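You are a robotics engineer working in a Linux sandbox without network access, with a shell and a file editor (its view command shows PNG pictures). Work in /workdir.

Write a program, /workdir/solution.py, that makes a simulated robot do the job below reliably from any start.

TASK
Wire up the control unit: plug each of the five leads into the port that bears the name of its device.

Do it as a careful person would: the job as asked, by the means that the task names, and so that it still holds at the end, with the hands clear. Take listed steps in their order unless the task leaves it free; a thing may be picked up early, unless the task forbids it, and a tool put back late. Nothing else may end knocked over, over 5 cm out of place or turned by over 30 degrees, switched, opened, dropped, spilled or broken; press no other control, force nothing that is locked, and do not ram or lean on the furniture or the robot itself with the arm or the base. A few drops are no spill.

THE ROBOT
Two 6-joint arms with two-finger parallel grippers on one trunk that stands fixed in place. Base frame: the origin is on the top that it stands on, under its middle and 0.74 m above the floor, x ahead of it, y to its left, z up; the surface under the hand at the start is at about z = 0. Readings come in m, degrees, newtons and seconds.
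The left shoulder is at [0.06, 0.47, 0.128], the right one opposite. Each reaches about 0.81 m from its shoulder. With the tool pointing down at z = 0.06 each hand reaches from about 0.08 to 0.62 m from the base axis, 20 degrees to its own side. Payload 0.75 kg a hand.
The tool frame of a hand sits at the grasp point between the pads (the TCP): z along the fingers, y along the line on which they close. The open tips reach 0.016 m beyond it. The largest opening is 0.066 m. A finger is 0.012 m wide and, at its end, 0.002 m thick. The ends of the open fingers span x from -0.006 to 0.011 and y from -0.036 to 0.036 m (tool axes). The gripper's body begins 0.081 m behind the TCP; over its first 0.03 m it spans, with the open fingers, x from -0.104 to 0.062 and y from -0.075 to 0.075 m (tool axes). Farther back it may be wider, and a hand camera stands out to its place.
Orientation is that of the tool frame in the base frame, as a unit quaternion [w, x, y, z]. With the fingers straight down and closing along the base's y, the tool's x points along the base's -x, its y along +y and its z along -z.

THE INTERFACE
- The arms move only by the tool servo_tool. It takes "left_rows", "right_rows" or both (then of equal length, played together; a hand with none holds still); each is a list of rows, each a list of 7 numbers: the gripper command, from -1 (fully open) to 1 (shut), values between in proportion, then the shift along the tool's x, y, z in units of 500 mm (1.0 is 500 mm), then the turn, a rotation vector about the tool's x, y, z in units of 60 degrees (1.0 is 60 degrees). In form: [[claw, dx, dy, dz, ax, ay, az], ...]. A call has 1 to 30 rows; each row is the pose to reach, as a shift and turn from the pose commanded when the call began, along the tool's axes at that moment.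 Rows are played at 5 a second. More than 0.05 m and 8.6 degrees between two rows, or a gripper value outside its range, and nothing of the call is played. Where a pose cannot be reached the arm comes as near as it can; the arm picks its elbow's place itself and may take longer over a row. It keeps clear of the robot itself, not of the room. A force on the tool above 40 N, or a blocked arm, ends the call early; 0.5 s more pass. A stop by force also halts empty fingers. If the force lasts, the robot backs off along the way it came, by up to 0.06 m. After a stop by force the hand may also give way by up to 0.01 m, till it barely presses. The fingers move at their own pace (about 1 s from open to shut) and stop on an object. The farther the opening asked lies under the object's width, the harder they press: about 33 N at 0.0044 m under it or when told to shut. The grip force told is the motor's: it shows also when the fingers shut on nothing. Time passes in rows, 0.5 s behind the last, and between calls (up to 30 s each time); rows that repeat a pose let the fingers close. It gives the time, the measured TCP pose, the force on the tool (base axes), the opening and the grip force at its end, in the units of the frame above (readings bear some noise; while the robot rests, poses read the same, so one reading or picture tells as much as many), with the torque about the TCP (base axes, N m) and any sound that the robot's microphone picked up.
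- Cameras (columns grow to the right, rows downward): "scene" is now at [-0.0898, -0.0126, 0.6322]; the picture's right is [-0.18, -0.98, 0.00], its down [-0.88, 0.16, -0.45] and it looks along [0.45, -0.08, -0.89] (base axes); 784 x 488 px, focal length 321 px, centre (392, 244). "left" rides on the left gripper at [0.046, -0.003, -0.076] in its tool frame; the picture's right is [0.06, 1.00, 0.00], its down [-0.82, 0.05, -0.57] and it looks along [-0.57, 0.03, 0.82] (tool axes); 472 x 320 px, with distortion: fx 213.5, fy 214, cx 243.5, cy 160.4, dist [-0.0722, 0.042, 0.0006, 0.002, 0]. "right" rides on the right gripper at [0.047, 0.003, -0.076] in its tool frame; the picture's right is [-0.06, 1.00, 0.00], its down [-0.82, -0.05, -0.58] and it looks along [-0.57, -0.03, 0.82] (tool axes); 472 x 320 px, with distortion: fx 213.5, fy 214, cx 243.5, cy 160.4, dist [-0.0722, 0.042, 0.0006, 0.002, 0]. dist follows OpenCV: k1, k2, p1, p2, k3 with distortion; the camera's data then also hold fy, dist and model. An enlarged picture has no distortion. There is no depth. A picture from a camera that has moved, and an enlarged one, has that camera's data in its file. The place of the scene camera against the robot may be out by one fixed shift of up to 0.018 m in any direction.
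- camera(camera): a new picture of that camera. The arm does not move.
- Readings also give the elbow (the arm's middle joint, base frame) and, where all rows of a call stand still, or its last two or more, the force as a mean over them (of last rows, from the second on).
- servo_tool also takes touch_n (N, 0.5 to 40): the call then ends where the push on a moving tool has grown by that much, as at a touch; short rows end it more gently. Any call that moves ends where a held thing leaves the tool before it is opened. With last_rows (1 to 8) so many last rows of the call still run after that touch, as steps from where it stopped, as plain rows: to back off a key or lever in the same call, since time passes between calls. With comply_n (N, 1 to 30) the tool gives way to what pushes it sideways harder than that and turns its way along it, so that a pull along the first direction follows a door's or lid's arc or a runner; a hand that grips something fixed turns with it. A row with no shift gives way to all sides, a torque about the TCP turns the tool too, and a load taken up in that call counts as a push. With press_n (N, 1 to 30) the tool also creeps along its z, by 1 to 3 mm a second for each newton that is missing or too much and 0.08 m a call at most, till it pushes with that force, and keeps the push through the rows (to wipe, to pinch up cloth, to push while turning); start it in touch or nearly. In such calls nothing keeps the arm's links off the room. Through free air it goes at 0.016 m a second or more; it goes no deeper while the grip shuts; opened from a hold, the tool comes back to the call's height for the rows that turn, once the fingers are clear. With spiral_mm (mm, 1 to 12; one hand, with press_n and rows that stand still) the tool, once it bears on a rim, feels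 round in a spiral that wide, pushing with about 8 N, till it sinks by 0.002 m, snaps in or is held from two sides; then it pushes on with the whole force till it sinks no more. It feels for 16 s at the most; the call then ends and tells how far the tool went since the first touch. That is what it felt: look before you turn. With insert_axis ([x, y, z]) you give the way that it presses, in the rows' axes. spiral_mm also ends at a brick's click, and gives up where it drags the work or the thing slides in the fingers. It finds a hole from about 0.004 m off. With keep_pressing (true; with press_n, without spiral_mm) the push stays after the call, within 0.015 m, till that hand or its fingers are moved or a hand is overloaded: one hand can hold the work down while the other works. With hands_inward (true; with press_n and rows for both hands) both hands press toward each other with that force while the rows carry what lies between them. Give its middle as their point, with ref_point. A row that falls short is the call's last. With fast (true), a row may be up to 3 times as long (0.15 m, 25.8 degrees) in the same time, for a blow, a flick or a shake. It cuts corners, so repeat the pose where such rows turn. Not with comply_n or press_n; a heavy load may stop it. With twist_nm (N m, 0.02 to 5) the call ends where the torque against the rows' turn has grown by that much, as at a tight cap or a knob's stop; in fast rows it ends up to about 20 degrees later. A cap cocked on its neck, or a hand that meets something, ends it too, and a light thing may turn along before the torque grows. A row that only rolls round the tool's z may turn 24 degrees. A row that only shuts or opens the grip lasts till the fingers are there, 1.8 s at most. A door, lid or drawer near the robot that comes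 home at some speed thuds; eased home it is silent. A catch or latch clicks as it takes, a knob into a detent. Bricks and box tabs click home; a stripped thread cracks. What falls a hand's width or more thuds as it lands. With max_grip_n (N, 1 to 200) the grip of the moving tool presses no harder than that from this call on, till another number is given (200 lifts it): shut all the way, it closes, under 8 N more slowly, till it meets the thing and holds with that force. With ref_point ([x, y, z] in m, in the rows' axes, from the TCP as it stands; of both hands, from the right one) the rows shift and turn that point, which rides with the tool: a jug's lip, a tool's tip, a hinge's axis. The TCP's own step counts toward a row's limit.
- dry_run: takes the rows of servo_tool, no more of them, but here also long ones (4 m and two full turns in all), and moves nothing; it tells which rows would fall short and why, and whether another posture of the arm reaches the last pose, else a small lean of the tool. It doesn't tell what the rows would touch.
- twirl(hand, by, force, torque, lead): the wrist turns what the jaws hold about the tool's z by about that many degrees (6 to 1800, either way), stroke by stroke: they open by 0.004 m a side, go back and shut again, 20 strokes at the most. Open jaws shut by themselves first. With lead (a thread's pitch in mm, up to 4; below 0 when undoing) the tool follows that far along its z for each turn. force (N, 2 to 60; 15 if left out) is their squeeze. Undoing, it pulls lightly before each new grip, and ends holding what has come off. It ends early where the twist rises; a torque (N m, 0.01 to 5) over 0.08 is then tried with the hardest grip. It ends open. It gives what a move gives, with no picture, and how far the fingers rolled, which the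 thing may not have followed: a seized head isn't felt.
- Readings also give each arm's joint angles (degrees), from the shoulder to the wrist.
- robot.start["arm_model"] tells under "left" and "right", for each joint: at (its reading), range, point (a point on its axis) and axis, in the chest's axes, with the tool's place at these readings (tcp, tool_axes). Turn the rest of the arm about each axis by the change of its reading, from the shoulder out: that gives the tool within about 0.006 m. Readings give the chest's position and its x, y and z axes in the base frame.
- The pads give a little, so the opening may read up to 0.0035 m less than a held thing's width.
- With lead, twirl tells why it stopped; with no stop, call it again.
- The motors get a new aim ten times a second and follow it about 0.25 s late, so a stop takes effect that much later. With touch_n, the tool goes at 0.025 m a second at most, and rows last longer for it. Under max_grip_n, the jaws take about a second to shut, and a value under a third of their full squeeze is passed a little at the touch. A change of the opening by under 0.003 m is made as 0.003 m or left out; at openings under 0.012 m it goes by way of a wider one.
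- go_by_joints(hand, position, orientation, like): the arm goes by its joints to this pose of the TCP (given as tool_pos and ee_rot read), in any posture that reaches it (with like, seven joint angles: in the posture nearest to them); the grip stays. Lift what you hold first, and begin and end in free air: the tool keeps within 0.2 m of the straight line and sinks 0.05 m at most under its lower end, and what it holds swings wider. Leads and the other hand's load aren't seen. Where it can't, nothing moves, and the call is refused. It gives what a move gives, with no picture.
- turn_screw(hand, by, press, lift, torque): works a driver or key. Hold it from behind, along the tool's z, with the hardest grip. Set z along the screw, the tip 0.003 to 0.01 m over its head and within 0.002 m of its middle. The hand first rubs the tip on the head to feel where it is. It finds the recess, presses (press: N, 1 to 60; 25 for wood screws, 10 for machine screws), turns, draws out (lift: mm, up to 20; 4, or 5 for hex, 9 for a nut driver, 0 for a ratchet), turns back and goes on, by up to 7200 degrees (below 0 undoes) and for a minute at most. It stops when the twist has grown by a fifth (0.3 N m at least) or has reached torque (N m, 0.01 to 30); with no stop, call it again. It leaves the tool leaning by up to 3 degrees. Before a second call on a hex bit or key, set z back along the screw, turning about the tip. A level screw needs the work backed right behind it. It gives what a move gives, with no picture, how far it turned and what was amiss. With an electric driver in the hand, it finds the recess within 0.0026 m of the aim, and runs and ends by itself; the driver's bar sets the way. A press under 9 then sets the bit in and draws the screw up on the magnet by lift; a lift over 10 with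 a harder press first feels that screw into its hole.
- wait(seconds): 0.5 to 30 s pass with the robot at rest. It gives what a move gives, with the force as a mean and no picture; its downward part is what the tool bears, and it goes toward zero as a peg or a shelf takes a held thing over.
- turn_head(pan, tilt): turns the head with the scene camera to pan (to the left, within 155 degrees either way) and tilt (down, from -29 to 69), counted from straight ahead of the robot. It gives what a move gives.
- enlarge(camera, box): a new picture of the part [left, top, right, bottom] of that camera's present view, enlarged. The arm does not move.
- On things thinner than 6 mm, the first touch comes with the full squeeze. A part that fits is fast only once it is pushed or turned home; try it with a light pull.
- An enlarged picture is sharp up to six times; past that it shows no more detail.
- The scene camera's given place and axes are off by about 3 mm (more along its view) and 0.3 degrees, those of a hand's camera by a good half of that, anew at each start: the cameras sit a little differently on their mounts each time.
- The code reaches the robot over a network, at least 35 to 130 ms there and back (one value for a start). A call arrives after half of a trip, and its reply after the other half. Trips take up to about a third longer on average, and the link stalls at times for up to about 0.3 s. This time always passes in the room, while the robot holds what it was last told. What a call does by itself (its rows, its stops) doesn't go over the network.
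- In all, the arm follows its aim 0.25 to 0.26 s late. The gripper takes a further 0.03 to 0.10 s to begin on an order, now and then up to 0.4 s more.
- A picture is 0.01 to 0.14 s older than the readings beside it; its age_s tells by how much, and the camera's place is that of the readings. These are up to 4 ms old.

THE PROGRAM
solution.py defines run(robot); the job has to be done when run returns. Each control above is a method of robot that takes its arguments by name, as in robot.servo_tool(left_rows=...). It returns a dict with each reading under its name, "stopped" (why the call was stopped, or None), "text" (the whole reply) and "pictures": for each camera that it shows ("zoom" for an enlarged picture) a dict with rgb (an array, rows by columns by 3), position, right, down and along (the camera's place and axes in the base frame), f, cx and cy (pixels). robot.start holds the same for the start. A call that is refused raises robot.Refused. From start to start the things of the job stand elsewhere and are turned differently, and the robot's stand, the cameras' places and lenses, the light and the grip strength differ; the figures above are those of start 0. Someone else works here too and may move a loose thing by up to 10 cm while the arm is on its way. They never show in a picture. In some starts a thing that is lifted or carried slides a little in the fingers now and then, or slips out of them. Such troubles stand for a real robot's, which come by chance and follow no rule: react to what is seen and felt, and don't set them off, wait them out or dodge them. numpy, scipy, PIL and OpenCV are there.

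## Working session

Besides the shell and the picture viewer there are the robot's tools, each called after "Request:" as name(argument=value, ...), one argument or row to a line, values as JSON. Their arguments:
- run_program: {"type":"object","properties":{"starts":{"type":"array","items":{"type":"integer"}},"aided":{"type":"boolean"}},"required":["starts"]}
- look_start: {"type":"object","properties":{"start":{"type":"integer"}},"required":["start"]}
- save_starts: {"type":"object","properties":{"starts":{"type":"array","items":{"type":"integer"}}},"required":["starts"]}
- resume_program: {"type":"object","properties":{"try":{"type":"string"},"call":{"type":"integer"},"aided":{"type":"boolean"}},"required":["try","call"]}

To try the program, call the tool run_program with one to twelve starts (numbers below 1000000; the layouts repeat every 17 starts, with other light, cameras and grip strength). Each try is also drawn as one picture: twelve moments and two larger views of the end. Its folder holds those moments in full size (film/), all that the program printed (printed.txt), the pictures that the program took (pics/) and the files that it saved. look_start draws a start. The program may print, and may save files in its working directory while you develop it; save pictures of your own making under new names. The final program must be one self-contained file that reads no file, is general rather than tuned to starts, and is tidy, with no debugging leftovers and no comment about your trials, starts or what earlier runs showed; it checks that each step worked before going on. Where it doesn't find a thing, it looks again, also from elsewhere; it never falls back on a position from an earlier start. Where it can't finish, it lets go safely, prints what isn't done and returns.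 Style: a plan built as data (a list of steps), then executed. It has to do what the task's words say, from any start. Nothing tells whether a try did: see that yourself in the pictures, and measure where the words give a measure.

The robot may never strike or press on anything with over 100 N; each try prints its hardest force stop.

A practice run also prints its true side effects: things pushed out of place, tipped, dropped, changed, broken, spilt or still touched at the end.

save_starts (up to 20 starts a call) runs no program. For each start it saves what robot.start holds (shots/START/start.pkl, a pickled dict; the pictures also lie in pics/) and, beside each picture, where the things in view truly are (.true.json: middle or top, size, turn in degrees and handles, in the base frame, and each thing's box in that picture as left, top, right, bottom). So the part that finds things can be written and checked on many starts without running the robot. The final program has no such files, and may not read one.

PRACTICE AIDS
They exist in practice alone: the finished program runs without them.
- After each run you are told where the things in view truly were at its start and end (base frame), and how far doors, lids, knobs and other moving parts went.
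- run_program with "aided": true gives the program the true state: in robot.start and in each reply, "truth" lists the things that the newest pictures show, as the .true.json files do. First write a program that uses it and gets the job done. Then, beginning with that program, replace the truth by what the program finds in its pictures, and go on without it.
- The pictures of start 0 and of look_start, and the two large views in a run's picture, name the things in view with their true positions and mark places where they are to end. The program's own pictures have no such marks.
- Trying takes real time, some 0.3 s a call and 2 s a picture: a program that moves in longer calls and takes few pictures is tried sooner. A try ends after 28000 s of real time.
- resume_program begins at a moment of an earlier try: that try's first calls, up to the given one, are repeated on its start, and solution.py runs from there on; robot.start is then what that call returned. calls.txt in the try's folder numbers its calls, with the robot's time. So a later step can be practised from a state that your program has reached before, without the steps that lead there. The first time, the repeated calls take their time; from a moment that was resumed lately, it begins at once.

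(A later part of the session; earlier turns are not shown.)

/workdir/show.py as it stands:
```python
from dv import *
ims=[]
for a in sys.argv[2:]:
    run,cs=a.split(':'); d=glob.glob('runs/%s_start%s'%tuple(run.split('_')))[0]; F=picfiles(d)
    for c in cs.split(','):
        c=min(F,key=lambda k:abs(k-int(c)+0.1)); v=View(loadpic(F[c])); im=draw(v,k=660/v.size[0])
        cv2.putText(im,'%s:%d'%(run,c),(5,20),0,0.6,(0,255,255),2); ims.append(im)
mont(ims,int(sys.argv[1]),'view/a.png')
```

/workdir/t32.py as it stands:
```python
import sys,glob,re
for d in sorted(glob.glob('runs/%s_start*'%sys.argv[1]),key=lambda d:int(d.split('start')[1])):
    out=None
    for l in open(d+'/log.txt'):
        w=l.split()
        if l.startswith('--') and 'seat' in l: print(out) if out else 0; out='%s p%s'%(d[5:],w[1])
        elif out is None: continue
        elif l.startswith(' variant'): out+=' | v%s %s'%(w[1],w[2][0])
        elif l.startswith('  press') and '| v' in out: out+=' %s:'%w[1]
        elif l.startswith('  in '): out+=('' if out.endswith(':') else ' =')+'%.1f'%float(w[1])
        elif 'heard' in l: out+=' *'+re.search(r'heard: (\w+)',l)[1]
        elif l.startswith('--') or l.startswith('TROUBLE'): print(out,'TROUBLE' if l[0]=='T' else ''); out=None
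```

Request:
run_program(
  starts=[51,52,53,55,56,58,59,60,61,62,65,67],
)

```text
start 51: the program ran to its end; ended at 353 s after 301 calls; force stops 0; side effects: none; picture: runs/019_start51/film.png
truly, at the start (base frame, m): grey lead middle [0.231, -0.268, 0.003]; grey plug middle [0.302, -0.026, 0.009], turned 107.0 degrees; yellow lead middle [0.255, -0.252, 0.004]; yellow plug middle [0.302, -0.094, 0.01], turned 107.0 degrees; white lead middle [0.317, -0.214, 0.004]; white plug middle [0.382, -0.156, 0.01], turned 98.0 degrees; blue lead middle [0.201, 0.181, 0.004]; blue plug middle [0.256, 0.104, 0.01], turned 108.0 degrees; orange lead middle [0.143, 0.211, 0.003]; orange plug middle [0.273, 0.045, 0.009], turned 101.0 degrees; spare stop button middle [0.524, -0.293, 0.05], slid to 0.0 (shut 0.0, open 0.008); spare pedal middle [0.381, 0.392, 0.036], turned to -0.0 degrees (shut 0.0, open 11.0)
truly, at the end (base frame, m): grey lead middle [0.35, -0.172, 0.025]; grey plug middle [0.416, 0.136, 0.066], turned -73.0 degrees; yellow lead middle [0.399, -0.133, 0.047]; yellow plug middle [0.462, -0.083, 0.066], turned -68.0 degrees; white lead middle [0.407, -0.083, 0.039]; white plug middle [0.451, -0.029, 0.066], turned -55.0 degrees; blue lead middle [0.367, 0.113, 0.04]; blue plug middle [0.427, 0.081, 0.066], turned -72.0 degrees; orange lead middle [0.317, 0.128, 0.028]; orange plug middle [0.439, 0.026, 0.066], turned -97.0 degrees; spare pedal middle [0.381, 0.392, 0.036], turned to -0.0 degrees (shut 0.0, open 11.0); spare stop button middle [0.524, -0.293, 0.05], slid to 0.0 (shut 0.0, open 0.008)
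truly, parts that move: spare stop button slides from 0 (shut) to 8 (open) mm: 0 at the start, 0 to 0 on the way, 0 at the end; spare pedal turns from 0 (shut) to 11 (open) degrees: -0 at the start, -0 to -0 on the way, -0 at the end

start 52: the program ran to its end; ended at 342 s after 301 calls; force stops 0; side effects: none; picture: runs/019_start52/film.png
truly, at the start (base frame, m): grey lead middle [0.223, -0.261, 0.003]; grey plug middle [0.298, -0.019, 0.009], turned 92.0 degrees; yellow lead middle [0.249, -0.242, 0.004]; yellow plug middle [0.299, -0.085, 0.009], turned 95.0 degrees; white lead middle [0.289, -0.21, 0.004]; white plug middle [0.306, -0.122, 0.01], turned 100.0 degrees; blue lead middle [0.231, 0.193, 0.004]; blue plug middle [0.306, 0.124, 0.01], turned 93.0 degrees; orange lead middle [0.186, 0.221, 0.004]; orange plug middle [0.339, 0.041, 0.009], turned 95.0 degrees; spare stop button middle [0.516, -0.306, 0.05], slid to 0.0 (shut 0.0, open 0.008); spare pedal middle [0.413, 0.387, 0.036], turned to -0.0 degrees (shut 0.0, open 11.0)
truly, at the end (base frame, m): grey lead middle [0.355, -0.18, 0.029]; grey plug middle [0.433, 0.129, 0.066], turned -77.0 degrees; yellow lead middle [0.398, -0.141, 0.046]; yellow plug middle [0.466, -0.092, 0.066], turned -61.0 degrees; white lead middle [0.418, -0.086, 0.043]; white plug middle [0.458, -0.037, 0.066], turned -78.0 degrees; blue lead middle [0.378, 0.109, 0.037]; blue plug middle [0.441, 0.073, 0.066], turned -98.0 degrees; orange lead middle [0.328, 0.129, 0.027]; orange plug middle [0.45, 0.018, 0.066], turned -106.0 degrees; spare pedal middle [0.413, 0.387, 0.036], turned to -0.0 degrees (shut 0.0, open 11.0); spare stop button middle [0.516, -0.306, 0.05], slid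 to 0.0 (shut 0.0, open 0.008)
truly, parts that move: spare stop button slides from 0 (shut) to 8 (open) mm: 0 at the start, 0 to 0 on the way, 0 at the end; spare pedal turns from 0 (shut) to 11 (open) degrees: -0 at the start, -0 to -0 on the way, -0 at the end

start 53: the program ran to its end; ended at 353 s after 298 calls; force stops 0; side effects: none; picture: runs/019_start53/film.png
truly, at the start (base frame, m): grey lead middle [0.18, -0.181, 0.003]; grey plug middle [0.323, 0.037, 0.009], turned 88.0 degrees; yellow lead middle [0.204, -0.172, 0.004]; yellow plug middle [0.29, -0.035, 0.009], turned 86.0 degrees; white lead middle [0.274, -0.147, 0.004]; white plug middle [0.347, -0.087, 0.01], turned 84.0 degrees; blue lead middle [0.302, 0.267, 0.004]; blue plug middle [0.349, 0.184, 0.01], turned 76.0 degrees; orange lead middle [0.258, 0.301, 0.003]; orange plug middle [0.353, 0.119, 0.009], turned 78.0 degrees; spare stop button middle [0.45, -0.299, 0.05], slid to 0.0 (shut 0.0, open 0.008); spare pedal middle [0.53, 0.396, 0.036], turned to -0.0 degrees (shut 0.0, open 11.0)
truly, at the end (base frame, m): grey lead middle [0.324, -0.131, 0.026]; grey plug middle [0.482, 0.142, 0.066], turned -75.0 degrees; yellow lead middle [0.386, -0.108, 0.05]; yellow plug middle [0.458, -0.081, 0.066], turned -78.0 degrees; white lead middle [0.407, -0.063, 0.04]; white plug middle [0.464, -0.026, 0.066], turned -75.0 degrees; blue lead middle [0.426, 0.135, 0.037]; blue plug middle [0.476, 0.086, 0.066], turned -123.0 degrees; orange lead middle [0.386, 0.163, 0.028]; orange plug middle [0.47, 0.03, 0.066], turned -114.0 degrees; spare stop button middle [0.45, -0.299, 0.05], slid to 0.0 (shut 0.0, open 0.008); spare pedal middle [0.53, 0.396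, 0.036], turned to -0.0 degrees (shut 0.0, open 11.0)
truly, parts that move: spare stop button slides from 0 (shut) to 8 (open) mm: 0 at the start, 0 to 0 on the way, 0 at the end; spare pedal turns from 0 (shut) to 11 (open) degrees: -0 at the start, -0 to -0 on the way, -0 at the end

start 55: the program ran to its end; ended at 376 s after 321 calls; force stops 0; side effects: none; picture: runs/019_start55/film.png
truly, at the start (base frame, m): grey lead middle [0.237, -0.224, 0.003]; grey plug middle [0.349, 0.014, 0.009], turned 88.0 degrees; yellow lead middle [0.267, -0.209, 0.004]; yellow plug middle [0.348, -0.059, 0.009], turned 92.0 degrees; white lead middle [0.306, -0.192, 0.004]; white plug middle [0.335, -0.112, 0.01], turned 93.0 degrees; blue lead middle [0.306, 0.233, 0.004]; blue plug middle [0.372, 0.174, 0.01], turned 91.0 degrees; orange lead middle [0.267, 0.255, 0.004]; orange plug middle [0.394, 0.07, 0.009], turned 98.0 degrees; spare stop button middle [0.518, -0.31, 0.05], slid to 0.0 (shut 0.0, open 0.008); spare pedal middle [0.513, 0.39, 0.036], turned to -0.0 degrees (shut 0.0, open 11.0)
truly, at the end (base frame, m): grey lead middle [0.371, -0.165, 0.028]; grey plug middle [0.496, 0.132, 0.066], turned -81.0 degrees; yellow lead middle [0.426, -0.131, 0.048]; yellow plug middle [0.499, -0.092, 0.066], turned -88.0 degrees; white lead middle [0.45, -0.079, 0.043]; white plug middle [0.499, -0.036, 0.066], turned -87.0 degrees; blue lead middle [0.443, 0.118, 0.039]; blue plug middle [0.497, 0.076, 0.066], turned -98.0 degrees; orange lead middle [0.391, 0.149, 0.027]; orange plug middle [0.498, 0.02, 0.066], turned -104.0 degrees; spare pedal middle [0.513, 0.39, 0.036], turned to -0.0 degrees (shut 0.0, open 11.0); spare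 stop button middle [0.518, -0.31, 0.05], slid to 0.0 (shut 0.0, open 0.008)
truly, parts that move: spare stop button slides from 0 (shut) to 8 (open) mm: 0 at the start, 0 to 0 on the way, 0 at the end; spare pedal turns from 0 (shut) to 11 (open) degrees: -0 at the start, -0 to -0 on the way, -0 at the end
Trouble with the lead for port 2 from the right: its plug is not where it was seen.

start 56: the program ran to its end; ended at 342 s after 302 calls; force stops 0; side effects: none; picture: runs/019_start56/film.png
truly, at the start (base frame, m): grey lead middle [0.249, -0.264, 0.003]; grey plug middle [0.345, -0.041, 0.009], turned 90.0 degrees; yellow lead middle [0.281, -0.247, 0.004]; yellow plug middle [0.352, -0.094, 0.009], turned 96.0 degrees; white lead middle [0.324, -0.223, 0.004]; white plug middle [0.356, -0.145, 0.01], turned 93.0 degrees; blue lead middle [0.288, 0.204, 0.004]; blue plug middle [0.328, 0.129, 0.01], turned 89.0 degrees; orange lead middle [0.258, 0.23, 0.003]; orange plug middle [0.396, 0.089, 0.009], turned 97.0 degrees; spare stop button middle [0.538, -0.334, 0.05], slid to 0.0 (shut 0.0, open 0.008); spare pedal middle [0.502, 0.365, 0.036], turned to -0.0 degrees (shut 0.0, open 11.0)
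truly, at the end (base frame, m): grey lead middle [0.386, -0.194, 0.027]; grey plug middle [0.498, 0.106, 0.066], turned -79.0 degrees; yellow lead middle [0.44, -0.158, 0.047]; yellow plug middle [0.51, -0.118, 0.066], turned -65.0 degrees; white lead middle [0.459, -0.107, 0.042]; white plug middle [0.507, -0.062, 0.066], turned -78.0 degrees; blue lead middle [0.447, 0.089, 0.04]; blue plug middle [0.501, 0.05, 0.066], turned -95.0 degrees; orange lead middle [0.398, 0.111, 0.029]; orange plug middle [0.503, -0.006, 0.066], turned -101.0 degrees; spare pedal middle [0.502, 0.365, 0.036], turned to -0.0 degrees (shut 0.0, open 11.0); spare stop button middle [0.538, -0.334, 0.05], slid to 0.0 (shut 0.0, open 0.008)
truly, parts that move: spare stop button slides from 0 (shut) to 8 (open) mm: 0 at the start, 0 to 0 on the way, 0 at the end; spare pedal turns from 0 (shut) to 11 (open) degrees: -0 at the start, -0 to -0 on the way, -0 at the end

start 58: the program ran to its end; ended at 347 s after 301 calls; force stops 0; side effects: none; picture: runs/019_start58/film.png
truly, at the start (base frame, m): grey lead middle [0.229, -0.265, 0.003]; grey plug middle [0.302, 0.014, 0.009], turned 109.0 degrees; yellow lead middle [0.246, -0.245, 0.004]; yellow plug middle [0.285, -0.079, 0.01], turned 96.0 degrees; white lead middle [0.294, -0.212, 0.004]; white plug middle [0.327, -0.123, 0.01], turned 107.0 degrees; blue lead middle [0.21, 0.186, 0.004]; blue plug middle [0.291, 0.132, 0.01], turned 103.0 degrees; orange lead middle [0.136, 0.216, 0.003]; orange plug middle [0.263, 0.089, 0.009], turned 103.0 degrees; spare stop button middle [0.516, -0.298, 0.05], slid to 0.0 (shut 0.0, open 0.008); spare pedal middle [0.378, 0.388, 0.036], turned to -0.0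 degrees (shut 0.0, open 11.0)
truly, at the end (base frame, m): grey lead middle [0.343, -0.179, 0.029]; grey plug middle [0.411, 0.132, 0.066], turned -60.0 degrees; yellow lead middle [0.39, -0.141, 0.045]; yellow plug middle [0.456, -0.088, 0.066], turned -63.0 degrees; white lead middle [0.404, -0.085, 0.041]; white plug middle [0.445, -0.033, 0.066], turned -76.0 degrees; blue lead middle [0.357, 0.109, 0.036]; blue plug middle [0.422, 0.077, 0.066], turned -77.0 degrees; orange lead middle [0.321, 0.118, 0.032]; orange plug middle [0.434, 0.022, 0.066], turned -87.0 degrees; spare pedal middle [0.378, 0.388, 0.036], turned to -0.0 degrees (shut 0.0, open 11.0); spare stop button middle [0.516, -0.298, 0.05], slid to 0.0 (shut 0.0, open 0.008)
truly, parts that move: spare stop button slides from 0 (shut) to 8 (open) mm: 0 at the start, 0 to 0 on the way, 0 at the end; spare pedal turns from 0 (shut) to 11 (open) degrees: -0 at the start, -0 to -0 on the way, -0 at the end

start 59: the program ran to its end; ended at 344 s after 290 calls; force stops 0; side effects: none; picture: runs/019_start59/film.png
truly, at the start (base frame, m): grey lead middle [0.27, -0.277, 0.003]; grey plug middle [0.332, 0.008, 0.009], turned 111.0 degrees; yellow lead middle [0.307, -0.245, 0.004]; yellow plug middle [0.364, -0.059, 0.01], turned 97.0 degrees; white lead middle [0.347, -0.211, 0.004]; white plug middle [0.403, -0.131, 0.01], turned 102.0 degrees; blue lead middle [0.235, 0.187, 0.004]; blue plug middle [0.313, 0.148, 0.01], turned 104.0 degrees; orange lead middle [0.161, 0.202, 0.003]; orange plug middle [0.289, 0.074, 0.009], turned 100.0 degrees; spare stop button middle [0.56, -0.303, 0.05], slid to 0.0 (shut 0.0, open 0.008); spare pedal middle [0.403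, 0.379, 0.036], turned to -0.0 degrees (shut 0.0, open 11.0)
truly, at the end (base frame, m): grey lead middle [0.384, -0.192, 0.03]; grey plug middle [0.443, 0.123, 0.066], turned -59.0 degrees; yellow lead middle [0.419, -0.156, 0.04]; yellow plug middle [0.494, -0.095, 0.066], turned -62.0 degrees; white lead middle [0.44, -0.096, 0.039]; white plug middle [0.481, -0.04, 0.066], turned -63.0 degrees; blue lead middle [0.394, 0.099, 0.039]; blue plug middle [0.456, 0.069, 0.067], turned -72.0 degrees; orange lead middle [0.343, 0.11, 0.029]; orange plug middle [0.468, 0.014, 0.066], turned -104.0 degrees; spare pedal middle [0.403, 0.379, 0.036], turned to -0.0 degrees (shut 0.0, open 11.0); spare stop button middle [0.56, -0.303, 0.05], slid to 0.0 (shut 0.0, open 0.008)
truly, parts that move: spare stop button slides from 0 (shut) to 8 (open) mm: 0 at the start, 0 to 0 on the way, 0 at the end; spare pedal turns from 0 (shut) to 11 (open) degrees: -0 at the start, -0 to -0 on the way, -0 at the end

start 60: the program ran to its end; ended at 319 s after 293 calls; force stops 0; side effects: none; picture: runs/019_start60/film.png
truly, at the start (base frame, m): grey lead middle [0.23, -0.283, 0.003]; grey plug middle [0.309, -0.048, 0.009], turned 98.0 degrees; yellow lead middle [0.278, -0.264, 0.004]; yellow plug middle [0.363, -0.11, 0.01], turned 103.0 degrees; white lead middle [0.32, -0.247, 0.004]; white plug middle [0.371, -0.178, 0.01], turned 101.0 degrees; blue lead middle [0.266, 0.172, 0.004]; blue plug middle [0.329, 0.095, 0.01], turned 93.0 degrees; orange lead middle [0.223, 0.198, 0.004]; orange plug middle [0.357, 0.01, 0.009], turned 98.0 degrees; spare stop button middle [0.527, -0.341, 0.05], slid to 0.0 (shut 0.0, open 0.008); spare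 pedal middle [0.461, 0.356, 0.036], turned to -0.0 degrees (shut 0.0, open 11.0)
truly, at the end (base frame, m): grey lead middle [0.379, -0.124, 0.022]; grey plug middle [0.468, 0.098, 0.066], turned -49.0 degrees; yellow lead middle [0.404, -0.175, 0.051]; yellow plug middle [0.49, -0.126, 0.066], turned -76.0 degrees; white lead middle [0.437, -0.117, 0.042]; white plug middle [0.484, -0.07, 0.066], turned -63.0 degrees; blue lead middle [0.414, 0.08, 0.039]; blue plug middle [0.473, 0.042, 0.066], turned -93.0 degrees; orange lead middle [0.34, 0.179, 0.026]; orange plug middle [0.478, -0.014, 0.066], turned -102.0 degrees; spare pedal middle [0.461, 0.356, 0.036], turned to -0.0 degrees (shut 0.0, open 11.0); spare stop button middle [0.527, -0.341, 0.05], slid to 0.0 (shut 0.0, open 0.008)
truly, parts that move: spare stop button slides from 0 (shut) to 8 (open) mm: 0 at the start, 0 to 0 on the way, 0 at the end; spare pedal turns from 0 (shut) to 11 (open) degrees: -0 at the start, -0 to -0 on the way, -0 at the end

start 61: the program ran to its end; ended at 342 s after 314 calls; force stops 0; side effects: none; picture: runs/019_start61/film.png
truly, at the start (base frame, m): grey lead middle [0.274, -0.294, 0.003]; grey plug middle [0.354, -0.017, 0.009], turned 98.0 degrees; yellow lead middle [0.318, -0.276, 0.004]; yellow plug middle [0.407, -0.112, 0.01], turned 97.0 degrees; white lead middle [0.342, -0.247, 0.004]; white plug middle [0.37, -0.161, 0.01], turned 98.0 degrees; blue lead middle [0.296, 0.139, 0.004]; blue plug middle [0.38, 0.066, 0.01], turned 100.0 degrees; orange lead middle [0.236, 0.188, 0.004]; orange plug middle [0.384, 0.026, 0.009], turned 92.0 degrees; spare stop button middle [0.563, -0.348, 0.05], slid to 0.0 (shut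 0.0, open 0.008); spare pedal middle [0.471, 0.346, 0.036], turned to -0.0 degrees (shut 0.0, open 11.0)
truly, at the end (base frame, m): grey lead middle [0.396, -0.221, 0.032]; grey plug middle [0.486, 0.088, 0.066], turned -78.0 degrees; yellow lead middle [0.427, -0.195, 0.044]; yellow plug middle [0.517, -0.134, 0.066], turned -61.0 degrees; white lead middle [0.464, -0.128, 0.041]; white plug middle [0.509, -0.078, 0.066], turned -63.0 degrees; blue lead middle [0.429, 0.07, 0.036]; blue plug middle [0.494, 0.032, 0.066], turned -96.0 degrees; orange lead middle [0.354, 0.165, 0.028]; orange plug middle [0.502, -0.023, 0.066], turned -93.0 degrees; spare pedal middle [0.471, 0.346, 0.036], turned to -0.0 degrees (shut 0.0, open 11.0); spare stop button middle [0.563, -0.348, 0.05], slid to 0.0 (shut 0.0, open 0.008)
truly, parts that move: spare stop button slides from 0 (shut) to 8 (open) mm: 0 at the start, 0 to 0 on the way, 0 at the end; spare pedal turns from 0 (shut) to 11 (open) degrees: -0 at the start, -0 to -0 on the way, -0 at the end

start 62: the program ran to its end; ended at 345 s after 299 calls; force stops 0; side effects: none; picture: runs/019_start62/film.png
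truly, at the start (base frame, m): grey lead middle [0.239, -0.271, 0.003]; grey plug middle [0.29, 0.005, 0.009], turned 109.0 degrees; yellow lead middle [0.273, -0.235, 0.004]; yellow plug middle [0.312, -0.046, 0.01], turned 94.0 degrees; white lead middle [0.324, -0.193, 0.004]; white plug middle [0.378, -0.1, 0.01], turned 101.0 degrees; blue lead middle [0.238, 0.179, 0.004]; blue plug middle [0.327, 0.12, 0.01], turned 98.0 degrees; orange lead middle [0.166, 0.207, 0.003]; orange plug middle [0.299, 0.054, 0.009], turned 103.0 degrees; spare stop button middle [0.536, -0.304, 0.05], slid to 0.0 (shut 0.0, open 0.008); spare pedal middle [0.402, 0.383, 0.036], turned to -0.0 degrees (shut 0.0, open 11.0)
truly, at the end (base frame, m): grey lead middle [0.367, -0.185, 0.03]; grey plug middle [0.433, 0.126, 0.066], turned -58.0 degrees; yellow lead middle [0.394, -0.161, 0.041]; yellow plug middle [0.477, -0.094, 0.066], turned -80.0 degrees; white lead middle [0.423, -0.094, 0.039]; white plug middle [0.467, -0.039, 0.066], turned -80.0 degrees; blue lead middle [0.378, 0.104, 0.036]; blue plug middle [0.444, 0.071, 0.066], turned -88.0 degrees; orange lead middle [0.296, 0.196, 0.028]; orange plug middle [0.455, 0.016, 0.066], turned -91.0 degrees; spare pedal middle [0.402, 0.383, 0.036], turned to -0.0 degrees (shut 0.0, open 11.0); spare stop button middle [0.536, -0.304, 0.05], slid to 0.0 (shut 0.0, open 0.008)
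truly, parts that move: spare stop button slides from 0 (shut) to 8 (open) mm: 0 at the start, 0 to 0 on the way, 0 at the end; spare pedal turns from 0 (shut) to 11 (open) degrees: -0 at the start, -0 to -0 on the way, -0 at the end

start 65: the program ran to its end; ended at 327 s after 299 calls; force stops 0; side effects: none; picture: runs/019_start65/film.png
truly, at the start (base frame, m): grey lead middle [0.212, -0.174, 0.003]; grey plug middle [0.336, 0.046, 0.009], turned 88.0 degrees; yellow lead middle [0.26, -0.157, 0.004]; yellow plug middle [0.371, -0.009, 0.01], turned 86.0 degrees; white lead middle [0.294, -0.135, 0.004]; white plug middle [0.345, -0.058, 0.01], turned 92.0 degrees; blue lead middle [0.29, 0.274, 0.004]; blue plug middle [0.318, 0.173, 0.01], turned 81.0 degrees; orange lead middle [0.268, 0.306, 0.004]; orange plug middle [0.393, 0.109, 0.009], turned 93.0 degrees; spare stop button middle [0.491, -0.271, 0.05], slid to 0.0 (shut 0.0, open 0.008); spare pedal middle [0.52, 0.429, 0.036], turned to -0.0 degrees (shut 0.0, open 11.0)
truly, at the end (base frame, m): grey lead middle [0.352, -0.113, 0.027]; grey plug middle [0.49, 0.171, 0.066], turned -75.0 degrees; yellow lead middle [0.392, -0.092, 0.038]; yellow plug middle [0.482, -0.053, 0.066], turned -79.0 degrees; white lead middle [0.432, -0.038, 0.041]; white plug middle [0.484, 0.003, 0.066], turned -91.0 degrees; blue lead middle [0.437, 0.161, 0.039]; blue plug middle [0.489, 0.115, 0.066], turned -97.0 degrees; orange lead middle [0.384, 0.193, 0.027]; orange plug middle [0.487, 0.059, 0.066], turned -97.0 degrees; spare pedal middle [0.52, 0.429, 0.036], turned to -0.0 degrees (shut 0.0, open 11.0); spare stop button middle [0.491, -0.271, 0.05], slid to 0.0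 (shut 0.0, open 0.008)
truly, parts that move: spare stop button slides from 0 (shut) to 8 (open) mm: 0 at the start, 0 to 0 on the way, 0 at the end; spare pedal turns from 0 (shut) to 11 (open) degrees: -0 at the start, -0 to -0 on the way, -0 at the end

start 67: the program ran to its end; ended at 334 s after 298 calls; force stops 0; side effects: none; picture: runs/019_start67/film.png
truly, at the start (base frame, m): grey lead middle [0.242, -0.302, 0.003]; grey plug middle [0.363, -0.064, 0.009], turned 87.0 degrees; yellow lead middle [0.292, -0.29, 0.004]; yellow plug middle [0.409, -0.156, 0.01], turned 82.0 degrees; white lead middle [0.324, -0.268, 0.004]; white plug middle [0.381, -0.198, 0.01], turned 95.0 degrees; blue lead middle [0.31, 0.138, 0.004]; blue plug middle [0.345, 0.048, 0.01], turned 93.0 degrees; orange lead middle [0.284, 0.177, 0.004]; orange plug middle [0.408, -0.024, 0.009], turned 89.0 degrees; spare stop button middle [0.52, -0.396, 0.05], slid to 0.0 (shut 0.0, open 0.008); spare pedal middle [0.534, 0.304, 0.036], turned to -0.0 degrees (shut 0.0, open 11.0)
truly, at the end (base frame, m): grey lead middle [0.39, -0.17, 0.023]; grey plug middle [0.51, 0.046, 0.066], turned -58.0 degrees; yellow lead middle [0.408, -0.222, 0.048]; yellow plug middle [0.507, -0.178, 0.066], turned -73.0 degrees; white lead middle [0.454, -0.165, 0.04]; white plug middle [0.508, -0.122, 0.066], turned -67.0 degrees; blue lead middle [0.515, 0.069, 0.089]; blue plug middle [0.51, -0.01, 0.066], turned -68.0 degrees; orange lead middle [0.39, 0.142, 0.029]; orange plug middle [0.509, -0.066, 0.067], turned -70.0 degrees; spare stop button middle [0.52, -0.396, 0.05], slid to 0.0 (shut 0.0, open 0.008); spare pedal middle [0.534, 0.304, 0.036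], turned to -0.0 degrees (shut 0.0, open 11.0)
truly, parts that move: spare stop button slides from 0 (shut) to 8 (open) mm: 0 at the start, 0 to 0 on the way, 0 at the end; spare pedal turns from 0 (shut) to 11 (open) degrees: -0 at the start, -0 to -0 on the way, -0 at the end
```

```bash
cd /workdir && grep -nE "^--|TROUBLE|^plug|near|snapshot" runs/019_start55/log.txt | head -30 | cut -c1-260; grep -c . runs/019_*/printed.txt; python3 t32.py 019 | awk '{print $NF}' | sort | uniq -c; python3 t32.py 019 | grep -v snap
```

```text
1:--  clear_view 0 0.00
2:--  find_unit 4 6.40
4:--  read_labels 7 7.50
11:--  match_leads 21 35.10
13:-- 1 find 24 35.10
14:plug [343.4 -124.3 9.5] 3.05 [0.10 0.15 0.20] 0.83 moved 0.19
15:-- 1 lay_out 25 35.10
17:-- 1 pick 25 35.10
18:near (([-21.3 30.7 -5.5] [0.10 0.17 0.26] 0.57) ([-64.5 28.0 4.2] [0.58 0.47 0.32] 0.54))
19:TROUBLE its plug is not where it was seen
20:-- 1 let_go 27 47.30
21:-- 1 inspect 32 58.30
27:-- 1 find 33 58.30
28:plug [343.4 -124.3 9.5] 3.04 [0.10 0.16 0.20] 0.75 moved 0.21
29:-- 1 lay_out 34 58.30
31:-- 1 pick 34 58.30
32:near (([-19.0 27.7 6.3] [0.26 0.34 0.47] 0.61))
47:-- 1 carry 51 79.60
48:-- 1 line_up 53 88.20
49:snapshot 55
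54:-- 1 enter 59 89.50
64:-- 1 seat 73 100.70
75:-- 1 withdraw 80 109.50
76:-- 1 inspect 83 116.70
82:-- 3 find 84 116.70
83:plug [381.5 161.6 9.5] 1.36 [-0.97 -0.51 0.22] 0.85 moved 0.31
84:-- 3 lay_out 85 116.70
86:-- 3 pick 85 116.70
87:near (([-17.8 18.6 -9.1] [-0.97 -0.47 0.27] 0.93) ([9.1 -84.5 -5.8] [0.24 -0.32 -0.75] 0.74))
102:-- 3 carry 103 138.50
runs/019_start51/printed.txt:0
runs/019_start52/printed.txt:0
runs/019_start53/printed.txt:0
runs/019_start55/printed.txt:1
runs/019_start56/printed.txt:0
runs/019_start58/printed.txt:0
runs/019_start59/printed.txt:0
runs/019_start60/printed.txt:0
runs/019_start61/printed.txt:0
runs/019_start62/printed.txt:0
runs/019_start65/printed.txt:0
runs/019_start67/printed.txt:0
      4 =11.4
      7 =11.6
     20 =11.8
     21 =12.0
      5 =12.2
      3 =12.4
```

```bash
cd /workdir && sed -n 1,48p runs/019_start55/log.txt | cut -c1-420; python3 show.py 2 019_55:25,27,34,36 && cat src/c_plug.py
```

```text
--  clear_view 0 0.00
--  find_unit 4 6.40
unit [506.7 7.6 50.0] 0.48 [1.00 1.00 1.00 1.00 1.00]
--  read_labels 7 7.50
labels ((2 0.97 [62.5 368.0]) (3 0.72 [62.5 248.5]) (0 0.35 [21.0 389.5]))
labels ((2 0.97 [62.5 368.0]) (0 0.77 [62.0 -327.5]) (3 0.72 [62.5 248.5]) (4 0.70 [62.0 -416.5]) (1 0.51 [62.0 -238.0]))
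  names (0.00 0.63 0.00) 20.55
labels ((2 0.97 [62.5 368.0]) (1 0.96 [66.5 -241.0]) (0 0.95 [66.5 -331.5]) (4 0.94 [67.0 -421.5]) (3 0.72 [62.5 248.5]))
  names (0.05 0.50 0.05) 17.93
labels ((2 0.97 [65.5 367.0]) (3 0.97 [65.5 249.0]) (1 0.96 [66.5 -241.0]) (0 0.95 [66.5 -331.5]) (4 0.94 [67.0 -421.5]))
--  match_leads 21 35.10
match ((0.17 0.17 0.34 0.91 0.22) (0.56 0.07 0.53 0.88 0.21) (0.32 0.19 0.14 0.82 0.17) (0.49 0.19 0.49 0.11 0.22) (0.56 0.19 0.55 0.73 0.05)) ((0.84 [0.09 -0.01 -0.76]) (0.79 [0.12 0.19 0.24]) (0.83 [0.20 -0.28 -0.70]) (0.86 [-1.03 -0.53 0.19]) (0.76 [-0.26 -0.14 0.04]))
-- 1 find 24 35.10
plug [343.4 -124.3 9.5] 3.05 [0.10 0.15 0.20] 0.83 moved 0.19
-- 1 lay_out 25 35.10
arm right 0.00 0.00 [0.00 0.00 0.00]
-- 1 pick 25 35.10
near (([-21.3 30.7 -5.5] [0.10 0.17 0.26] 0.57) ([-64.5 28.0 4.2] [0.58 0.47 0.32] 0.54))
TROUBLE its plug is not where it was seen
-- 1 let_go 27 47.30
-- 1 inspect 32 58.30
  taken 1 -0.79
  taken 3 -0.64
  taken 0 -0.72
  taken 2 -0.62
  taken 4 -0.72
-- 1 find 33 58.30
plug [343.4 -124.3 9.5] 3.04 [0.10 0.16 0.20] 0.75 moved 0.21
-- 1 lay_out 34 58.30
arm right 0.00 0.00 [0.00 0.00 0.00]
-- 1 pick 34 58.30
near (([-19.0 27.7 6.3] [0.26 0.34 0.47] 0.61))
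  follow 0.70
  follow 1.00
 down [1.2 -2.9 24.1] z 16.18 [0.2 0.0 2.6]
  follow 0.97
 down [1.9 -0.4 11.7] z 15.64 [-0.1 0.6 1.6]
  follow 0.89
 down [0.9 0.5 5.7] z 15.59 [1.3 0.6 1.8]
  follow 0.98
 down [-1.1 -1.2 6.7] z 15.80 [1.8 0.9 -2.7]
  follow 0.99
 down [-0.3 2.1 3.7] z 15.42 [-0.2 -2.1 2.2]
  follow 0.98
 down [0.35 -0.19 -0.87] z 15.27 [0.1 -1.0 1.7]
 shut 17.50 27.80 [-0.8 -1.2 3.3]
-- 1 carry 51 79.60
-- 1 line_up 53 88.20
# ---------------------------------------------------------------- the plugs
# A plug is placed by its tip and its axis, which points from the lead to the tip.

BODY_RADIUS, TIP_TO_MIDDLE, TIP_TO_BOOT = 9.3 * MM, 28 * MM, 51 * MM
# Its outline, as (mm from the tip, radius in mm): stretches of the side with their numbers of points,
# and rims with the radius that shows from the front and from behind.
PLUG_SIDES = [((2.6, 4.5), (9.5, 4.5), 10), ((14.0, 9.37), (39.0, 9.37), 12),
              ((41.2, 8.9), (45.0, 7.3), 3), ((48.0, 4.56), (54.6, 3.63), 6)]
PLUG_RIMS = [(0.0, 3.35, 3.35), (12.15, 8.7, 8.7), (46.18, 6.8, 4.8), (56.03, 3.43, 2.3)]
PLUG_PARTS = np.repeat(np.arange(12), [n for *_, n in PLUG_SIDES for _ in "lr"] + [7] * len(PLUG_RIMS))


def plug_axes(tip, axis):
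    """The directions from a plug's axis toward the camera and to the side, in the camera's frame."""
    facing = unit(axis * dot(tip, axis) - tip)
    return facing, np.cross(axis, facing)


def plug_outline(tip, axis):
    """Points and tangents on the outline of one or many plugs, in the camera's frame."""
    tip, axis = tip[..., None, :], axis[..., None, :]
    facing, side = plug_axes(tip, axis)
    points, tangents = [], []
    for near, far, count in PLUG_SIDES:
        back, radius = np.linspace(near, far, count).T[..., None] * MM
        flare = (far[1] - near[1]) / (far[0] - near[0])
        lean = np.clip((radius + flare * (dot(tip, axis) - back)) / -dot(tip, facing), -1, 1)
        for sign in (-1, 1):
            radial = facing * lean + sign * side * np.sqrt(1 - lean ** 2)
            points.append(tip - back * axis + radius * radial)
            tangents.append(unit(flare * radial - axis))
    angle = np.linspace(-0.75, 0.75, 7)[:, None]
    radial = np.cos(angle) * facing + np.sin(angle) * side
    for back, from_front, from_behind in np.array(PLUG_RIMS) * MM:
        points.append(tip - back * axis + np.where(dot(tip, axis) > back, from_behind, from_front) * radial)
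        tangents.append(np.cross(axis, radial))
    return np.concatenate(points, -2), np.concatenate(tangents, -2)


def plug_face(tip, axis, backs, across, radius):
    """A grid of points on the side of a plug that faces the camera; lengths in mm."""
    tip, axis = tip[..., None, :], axis[..., None, :]
    facing, side = plug_axes(tip, axis)
    back, aside = (MM * grid.reshape(-1, 1) for grid in np.meshgrid(backs, across))
    return tip - back * axis + aside * side + np.sqrt(np.maximum((radius * MM) ** 2 - aside ** 2, 0)) * facing


def moved_plug(tip, axis, steps):
    """A plug moved by steps: along its axis, sideways, toward the camera, swing and tilt."""
    facing, side = plug_axes(tip, axis)
    along, aside, nearer, swing, tilt = np.moveaxis(steps, -1, 0)[..., None]
    new_axis = unit(axis + swing * side + tilt * facing)
    return tip + (along - TIP_TO_MIDDLE) * axis + aside * side + nearer * facing + TIP_TO_MIDDLE * new_axis, new_axis


def fit_plug(views, tip, axis, sigma, state=None, reaches=(2, 1.2, 0.7, 0.4, 0.4)):
    """Refine a plug's place in the camera's frame; also gives the share of its outline that was found."""
    def any_contrast(view, pixels, normals, reach, shown):
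        offsets, slope = edge_slopes(view.rgb, pixels, normals, reach)
        level = np.mean([sample(view.rgb, pixels + k * reach * normals) for k in (-1, 0, 1)], 0)[:, None]
        strength = norm(hue_stressed(slope / (level + 12)), axis=-1)
        strength /= strength + 0.3
        for part in np.unique(PLUG_PARTS[shown]):
            rows = PLUG_PARTS[shown] == part
            strength[rows] = (strength[rows] + strength[rows].mean(0)) / 2
        return offsets, strength

    state, seen, found = fit_edges(views, lambda s: plug_outline(*moved_plug(tip, axis, s)), any_contrast,
                                   sigma, reaches, state)
    return (*moved_plug(tip, axis, state), found.sum() / max(seen.sum(), len(seen) / 2))


def plug_scorer(view, blur):
    """A function that tells how much a picture, blurred by so many pixels, looks like plugs in given places."""
    blur = max(0.7, blur)
    colour = hue_stressed(cv2.GaussianBlur(view.colour, (0, 0), blur))
    light = cv2.GaussianBlur(view.colour.max(2), (0, 0), blur)
    down, right = (2.5 * blur * slope for slope in np.gradient(colour, axis=(0, 1)))
    tensor = np.stack([(right * right).sum(2), 2 * (right * down).sum(2), (down * down).sum(2)], -1)

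    def score(tips, axes):
        pixels, normals = edge_normals(view, *plug_outline(tips, axes))
        slopes = sample(tensor, pixels)
        across = dot(slopes, np.stack([normals[..., 0] ** 2, normals.prod(-1), normals[..., 1] ** 2], -1))[..., 0]
        along = slopes[..., 0] + slopes[..., 2] - across
        edge = np.maximum(np.sqrt(abs(across)) - np.sqrt(abs(along)), 0) * view.inside(pixels)
        body = view.pixels(plug_face(tips, axes, np.linspace(15, 39, 7), [-5, 0, 5], 9.3))
        boot = view.pixels(plug_face(tips, axes, [48.5, 51.5, 54.5], [-1.5, 1.5], 4.2))
        darker = np.median(sample(light, body), -1, keepdims=True) - sample(light, boot)
        stripes = sample(colour, body).reshape(-1, 3, 7, 3)
        patchy = np.sort(norm(stripes - np.median(stripes, 2, keepdims=True), axis=-1))[..., 4].mean(-1)
        return (edge / (edge + 0.15)).mean(-1) + 0.2 * np.clip(darker, -0.3, 0.8).mean(-1) - 0.5 * np.minimum(patchy, 0.2)

    return score


def search_plug(view, tip, axis, sigma):
    """Like fit_plug, for a place that is known only roughly."""
    scorer = plug_scorer(view, 0.6 * view.scale(tip))

    def score(steps):
        return scorer(*moved_plug(tip, axis, steps)) - 0.003 * np.sum((steps / sigma) ** 2, 1)

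    steps, _ = climb(score, best_guesses(score, sigma, 2000, 12), sigma, (0.4, 0.25, 0.15, 0.1, 0.05), 30)
    fits = [fit_plug([view], tip, axis, sigma, step, (1.2, 0.7, 0.4, 0.4)) for step in steps[:6]]
    return max(fits, key=lambda fit: fit[2] + scorer(*fit[:2]))


def fit_held_plug(views, tip, axis):
    """Like fit_plug, for close views of both ends; the tilt is tried from several sides."""
    sigma = np.array([3 * MM, 3 * MM, 3 * MM, 0.1, 0.1])
    fits = [fit_plug(views, tip, axis, sigma, [0, 0, 0, 0, tilt * DEG], (1, 0.6, 0.4, 0.25, 0.25)) for tilt in (0, -3, 3)]
    return max(fits, key=lambda fit: fit[2])


STANDING_DEPTHS = np.arange(0, 14, 0.2) * MM


def standing_plugs(panel, port):
    """The tips and the axis of a plug at each depth in a port."""
    return apply(panel, port_centre(port) - np.outer(STANDING_DEPTHS, UP)), -panel[:3, 2]


def port_occupancy(view, panel, port):
    """Above zero where a plug's outline shows at a port, below where the marks that it would hide do."""
    dark = [[10, 0, 0], [9, 3, 0], [9, -3, 0], [25, 0, 0], [26.5, 2, 0], [26.5, -2, 0]]
    light = [[16.5, 0, 0], [16, 4, 0], [16, -4, 0], [31, 0, 0], [21, 5, 0], [21, -5, 0]]
    marks = sample(view.grey, view.pixels(apply(panel, port_centre(port) + MM * np.array([light, dark]))))
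    return plug_scorer(view, 1.0)(*standing_plugs(panel, port)).max() - np.median(marks[0] - marks[1])


def standing_depth(view, panel, port):
    """How deep a plug stands in a port, told by the two ends of its dark boot; None if they do not show."""
    light = cv2.GaussianBlur(np.log(view.rgb.max(2) + 12), (0, 0), 0.7)

    def level(back, radius):
        points = plug_face(*standing_plugs(panel, port), [back - 0.5, back + 0.5], [-1.2, 0, 1.2], radius)
        return sample(light, view.pixels(points)).mean(-1)

    contrast = level(45, 6) - level(47.5, 4.6) + level(57.5, 2.3) - level(54.5, 3.6)
    log('  boot', port, STANDING_DEPTHS[contrast.argmax()] * 1000, contrast.max())  #dbg
    record('boot', panel=panel, port=port)  #dbg
    return STANDING_DEPTHS[contrast.argmax()] if contrast.max() > 0.45 else None


def plug_tint(view, tip, axis):
    """The colour of a lying plug's body against that of the surface around it."""
    def colour(backs, across):
        return np.median(sample(view.colour, view.pixels(plug_face(tip, axis, backs, across, 9.3))), 0)

    aside = np.arange(14, 40, 3)
    return colour(np.arange(17, 38, 2), np.arange(-6, 7, 2)) - colour(np.arange(-10, 70, 5), np.r_[aside, -aside])


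Sighting = namedtuple("Sighting", "pose tint quality")


def peaks(strength, least, count):
    rows, columns = np.nonzero((strength == ndimage.maximum_filter(strength, 11)) & (strength > least))
    return np.column_stack([rows, columns])[np.argsort(-strength[rows, columns])[:count]]


def spot_plugs(view, plane, half_size, doubt=0.5 * MM):
    """What may be plugs lying on part of a plane whose height is in some doubt, in the base frame."""
    plane = inv(view.pose) @ plane @ shift(BODY_RADIUS * UP)
    xs, ys = (np.arange(-half, half, MM) for half in half_size)
    rgb, shown = view.flattened(view.rgb, plane, xs, ys)
    grey = cv2.GaussianBlur(np.log(rgb.max(2) + 12), (0, 0), 2)
    boots = cv2.morphologyEx(grey, cv2.MORPH_CLOSE, np.ones((23, 23))) - grey
    near, wide = (np.log(cv2.medianBlur(rgb.astype(np.uint8), size) + 12.0) for size in (13, 51))
    bodies = cv2.GaussianBlur(norm(hue_stressed(near - wide), axis=-1), (0, 0), 5)
    rough, fine = (plug_scorer(view, blur * view.scale(plane[:3, 3])) for blur in (1.0, 0.6))

    def placed(states):
        axes = np.column_stack([np.cos(states[:, 2]), np.sin(states[:, 2]), 0 * states[:, 2]])
        return apply(plane, states * [1, 1, 0] + TIP_TO_MIDDLE * axes), axes @ plane[:3, :3].T

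    headings, seeds = np.arange(0, 360, 5) * DEG, [np.zeros(3)]
    offsets = np.vstack([np.zeros(3), 2.2 * MM * spokes(6), 4.4 * MM * spokes(12)])
    for strength, least, lead in ((boots, 0.35, TIP_TO_BOOT - TIP_TO_MIDDLE), (bodies, 0.06, 0)):
        for row, column in peaks(strength * shown, least, 20):
            states = np.column_stack([xs[column] + lead * np.cos(headings), ys[row] + lead * np.sin(headings), headings])
            states = (states[:, None] + offsets).reshape(-1, 3)
            seeds += list(states[np.argsort(-rough(*placed(states)))[:8]])
    sigma = np.array([6 * MM, 6 * MM, 12 * DEG])
    states, _ = climb(lambda states: rough(*placed(states)), np.array(seeds), sigma, (0.3, 0.2), 16)
    states, levels = climb(lambda states: fine(*placed(states)), states[:160], sigma, (0.3, 0.2, 0.1), 24)
    sightings, taken = [], []
    for tip, axis, level in zip(*placed(states), levels):
        if level < 0.35 or any(norm(tip - other) < 3 * MM for other in taken):
            continue
        taken.append(tip)
        tip, axis, share = fit_plug([view], tip, axis, np.array([3 * MM, 3 * MM, doubt, 0.1, 0.02]))
        pose = level_frame(apply(view.pose, tip - TIP_TO_MIDDLE * axis), heading_of(view.pose[:3, :3] @ axis))
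        sightings.append(Sighting(pose, plug_tint(view, tip, axis), (fine(tip, axis)[0] + share) / 2))
    return sightings


def distinct(sightings):
    """The best sighting in each place, best first."""
    kept = []
    for sighting in sorted(sightings, key=lambda sighting: -sighting.quality):
        if all(distance(sighting.pose, other.pose) > 17 * MM for other in kept):
            kept.append(sighting)
    return kept
```

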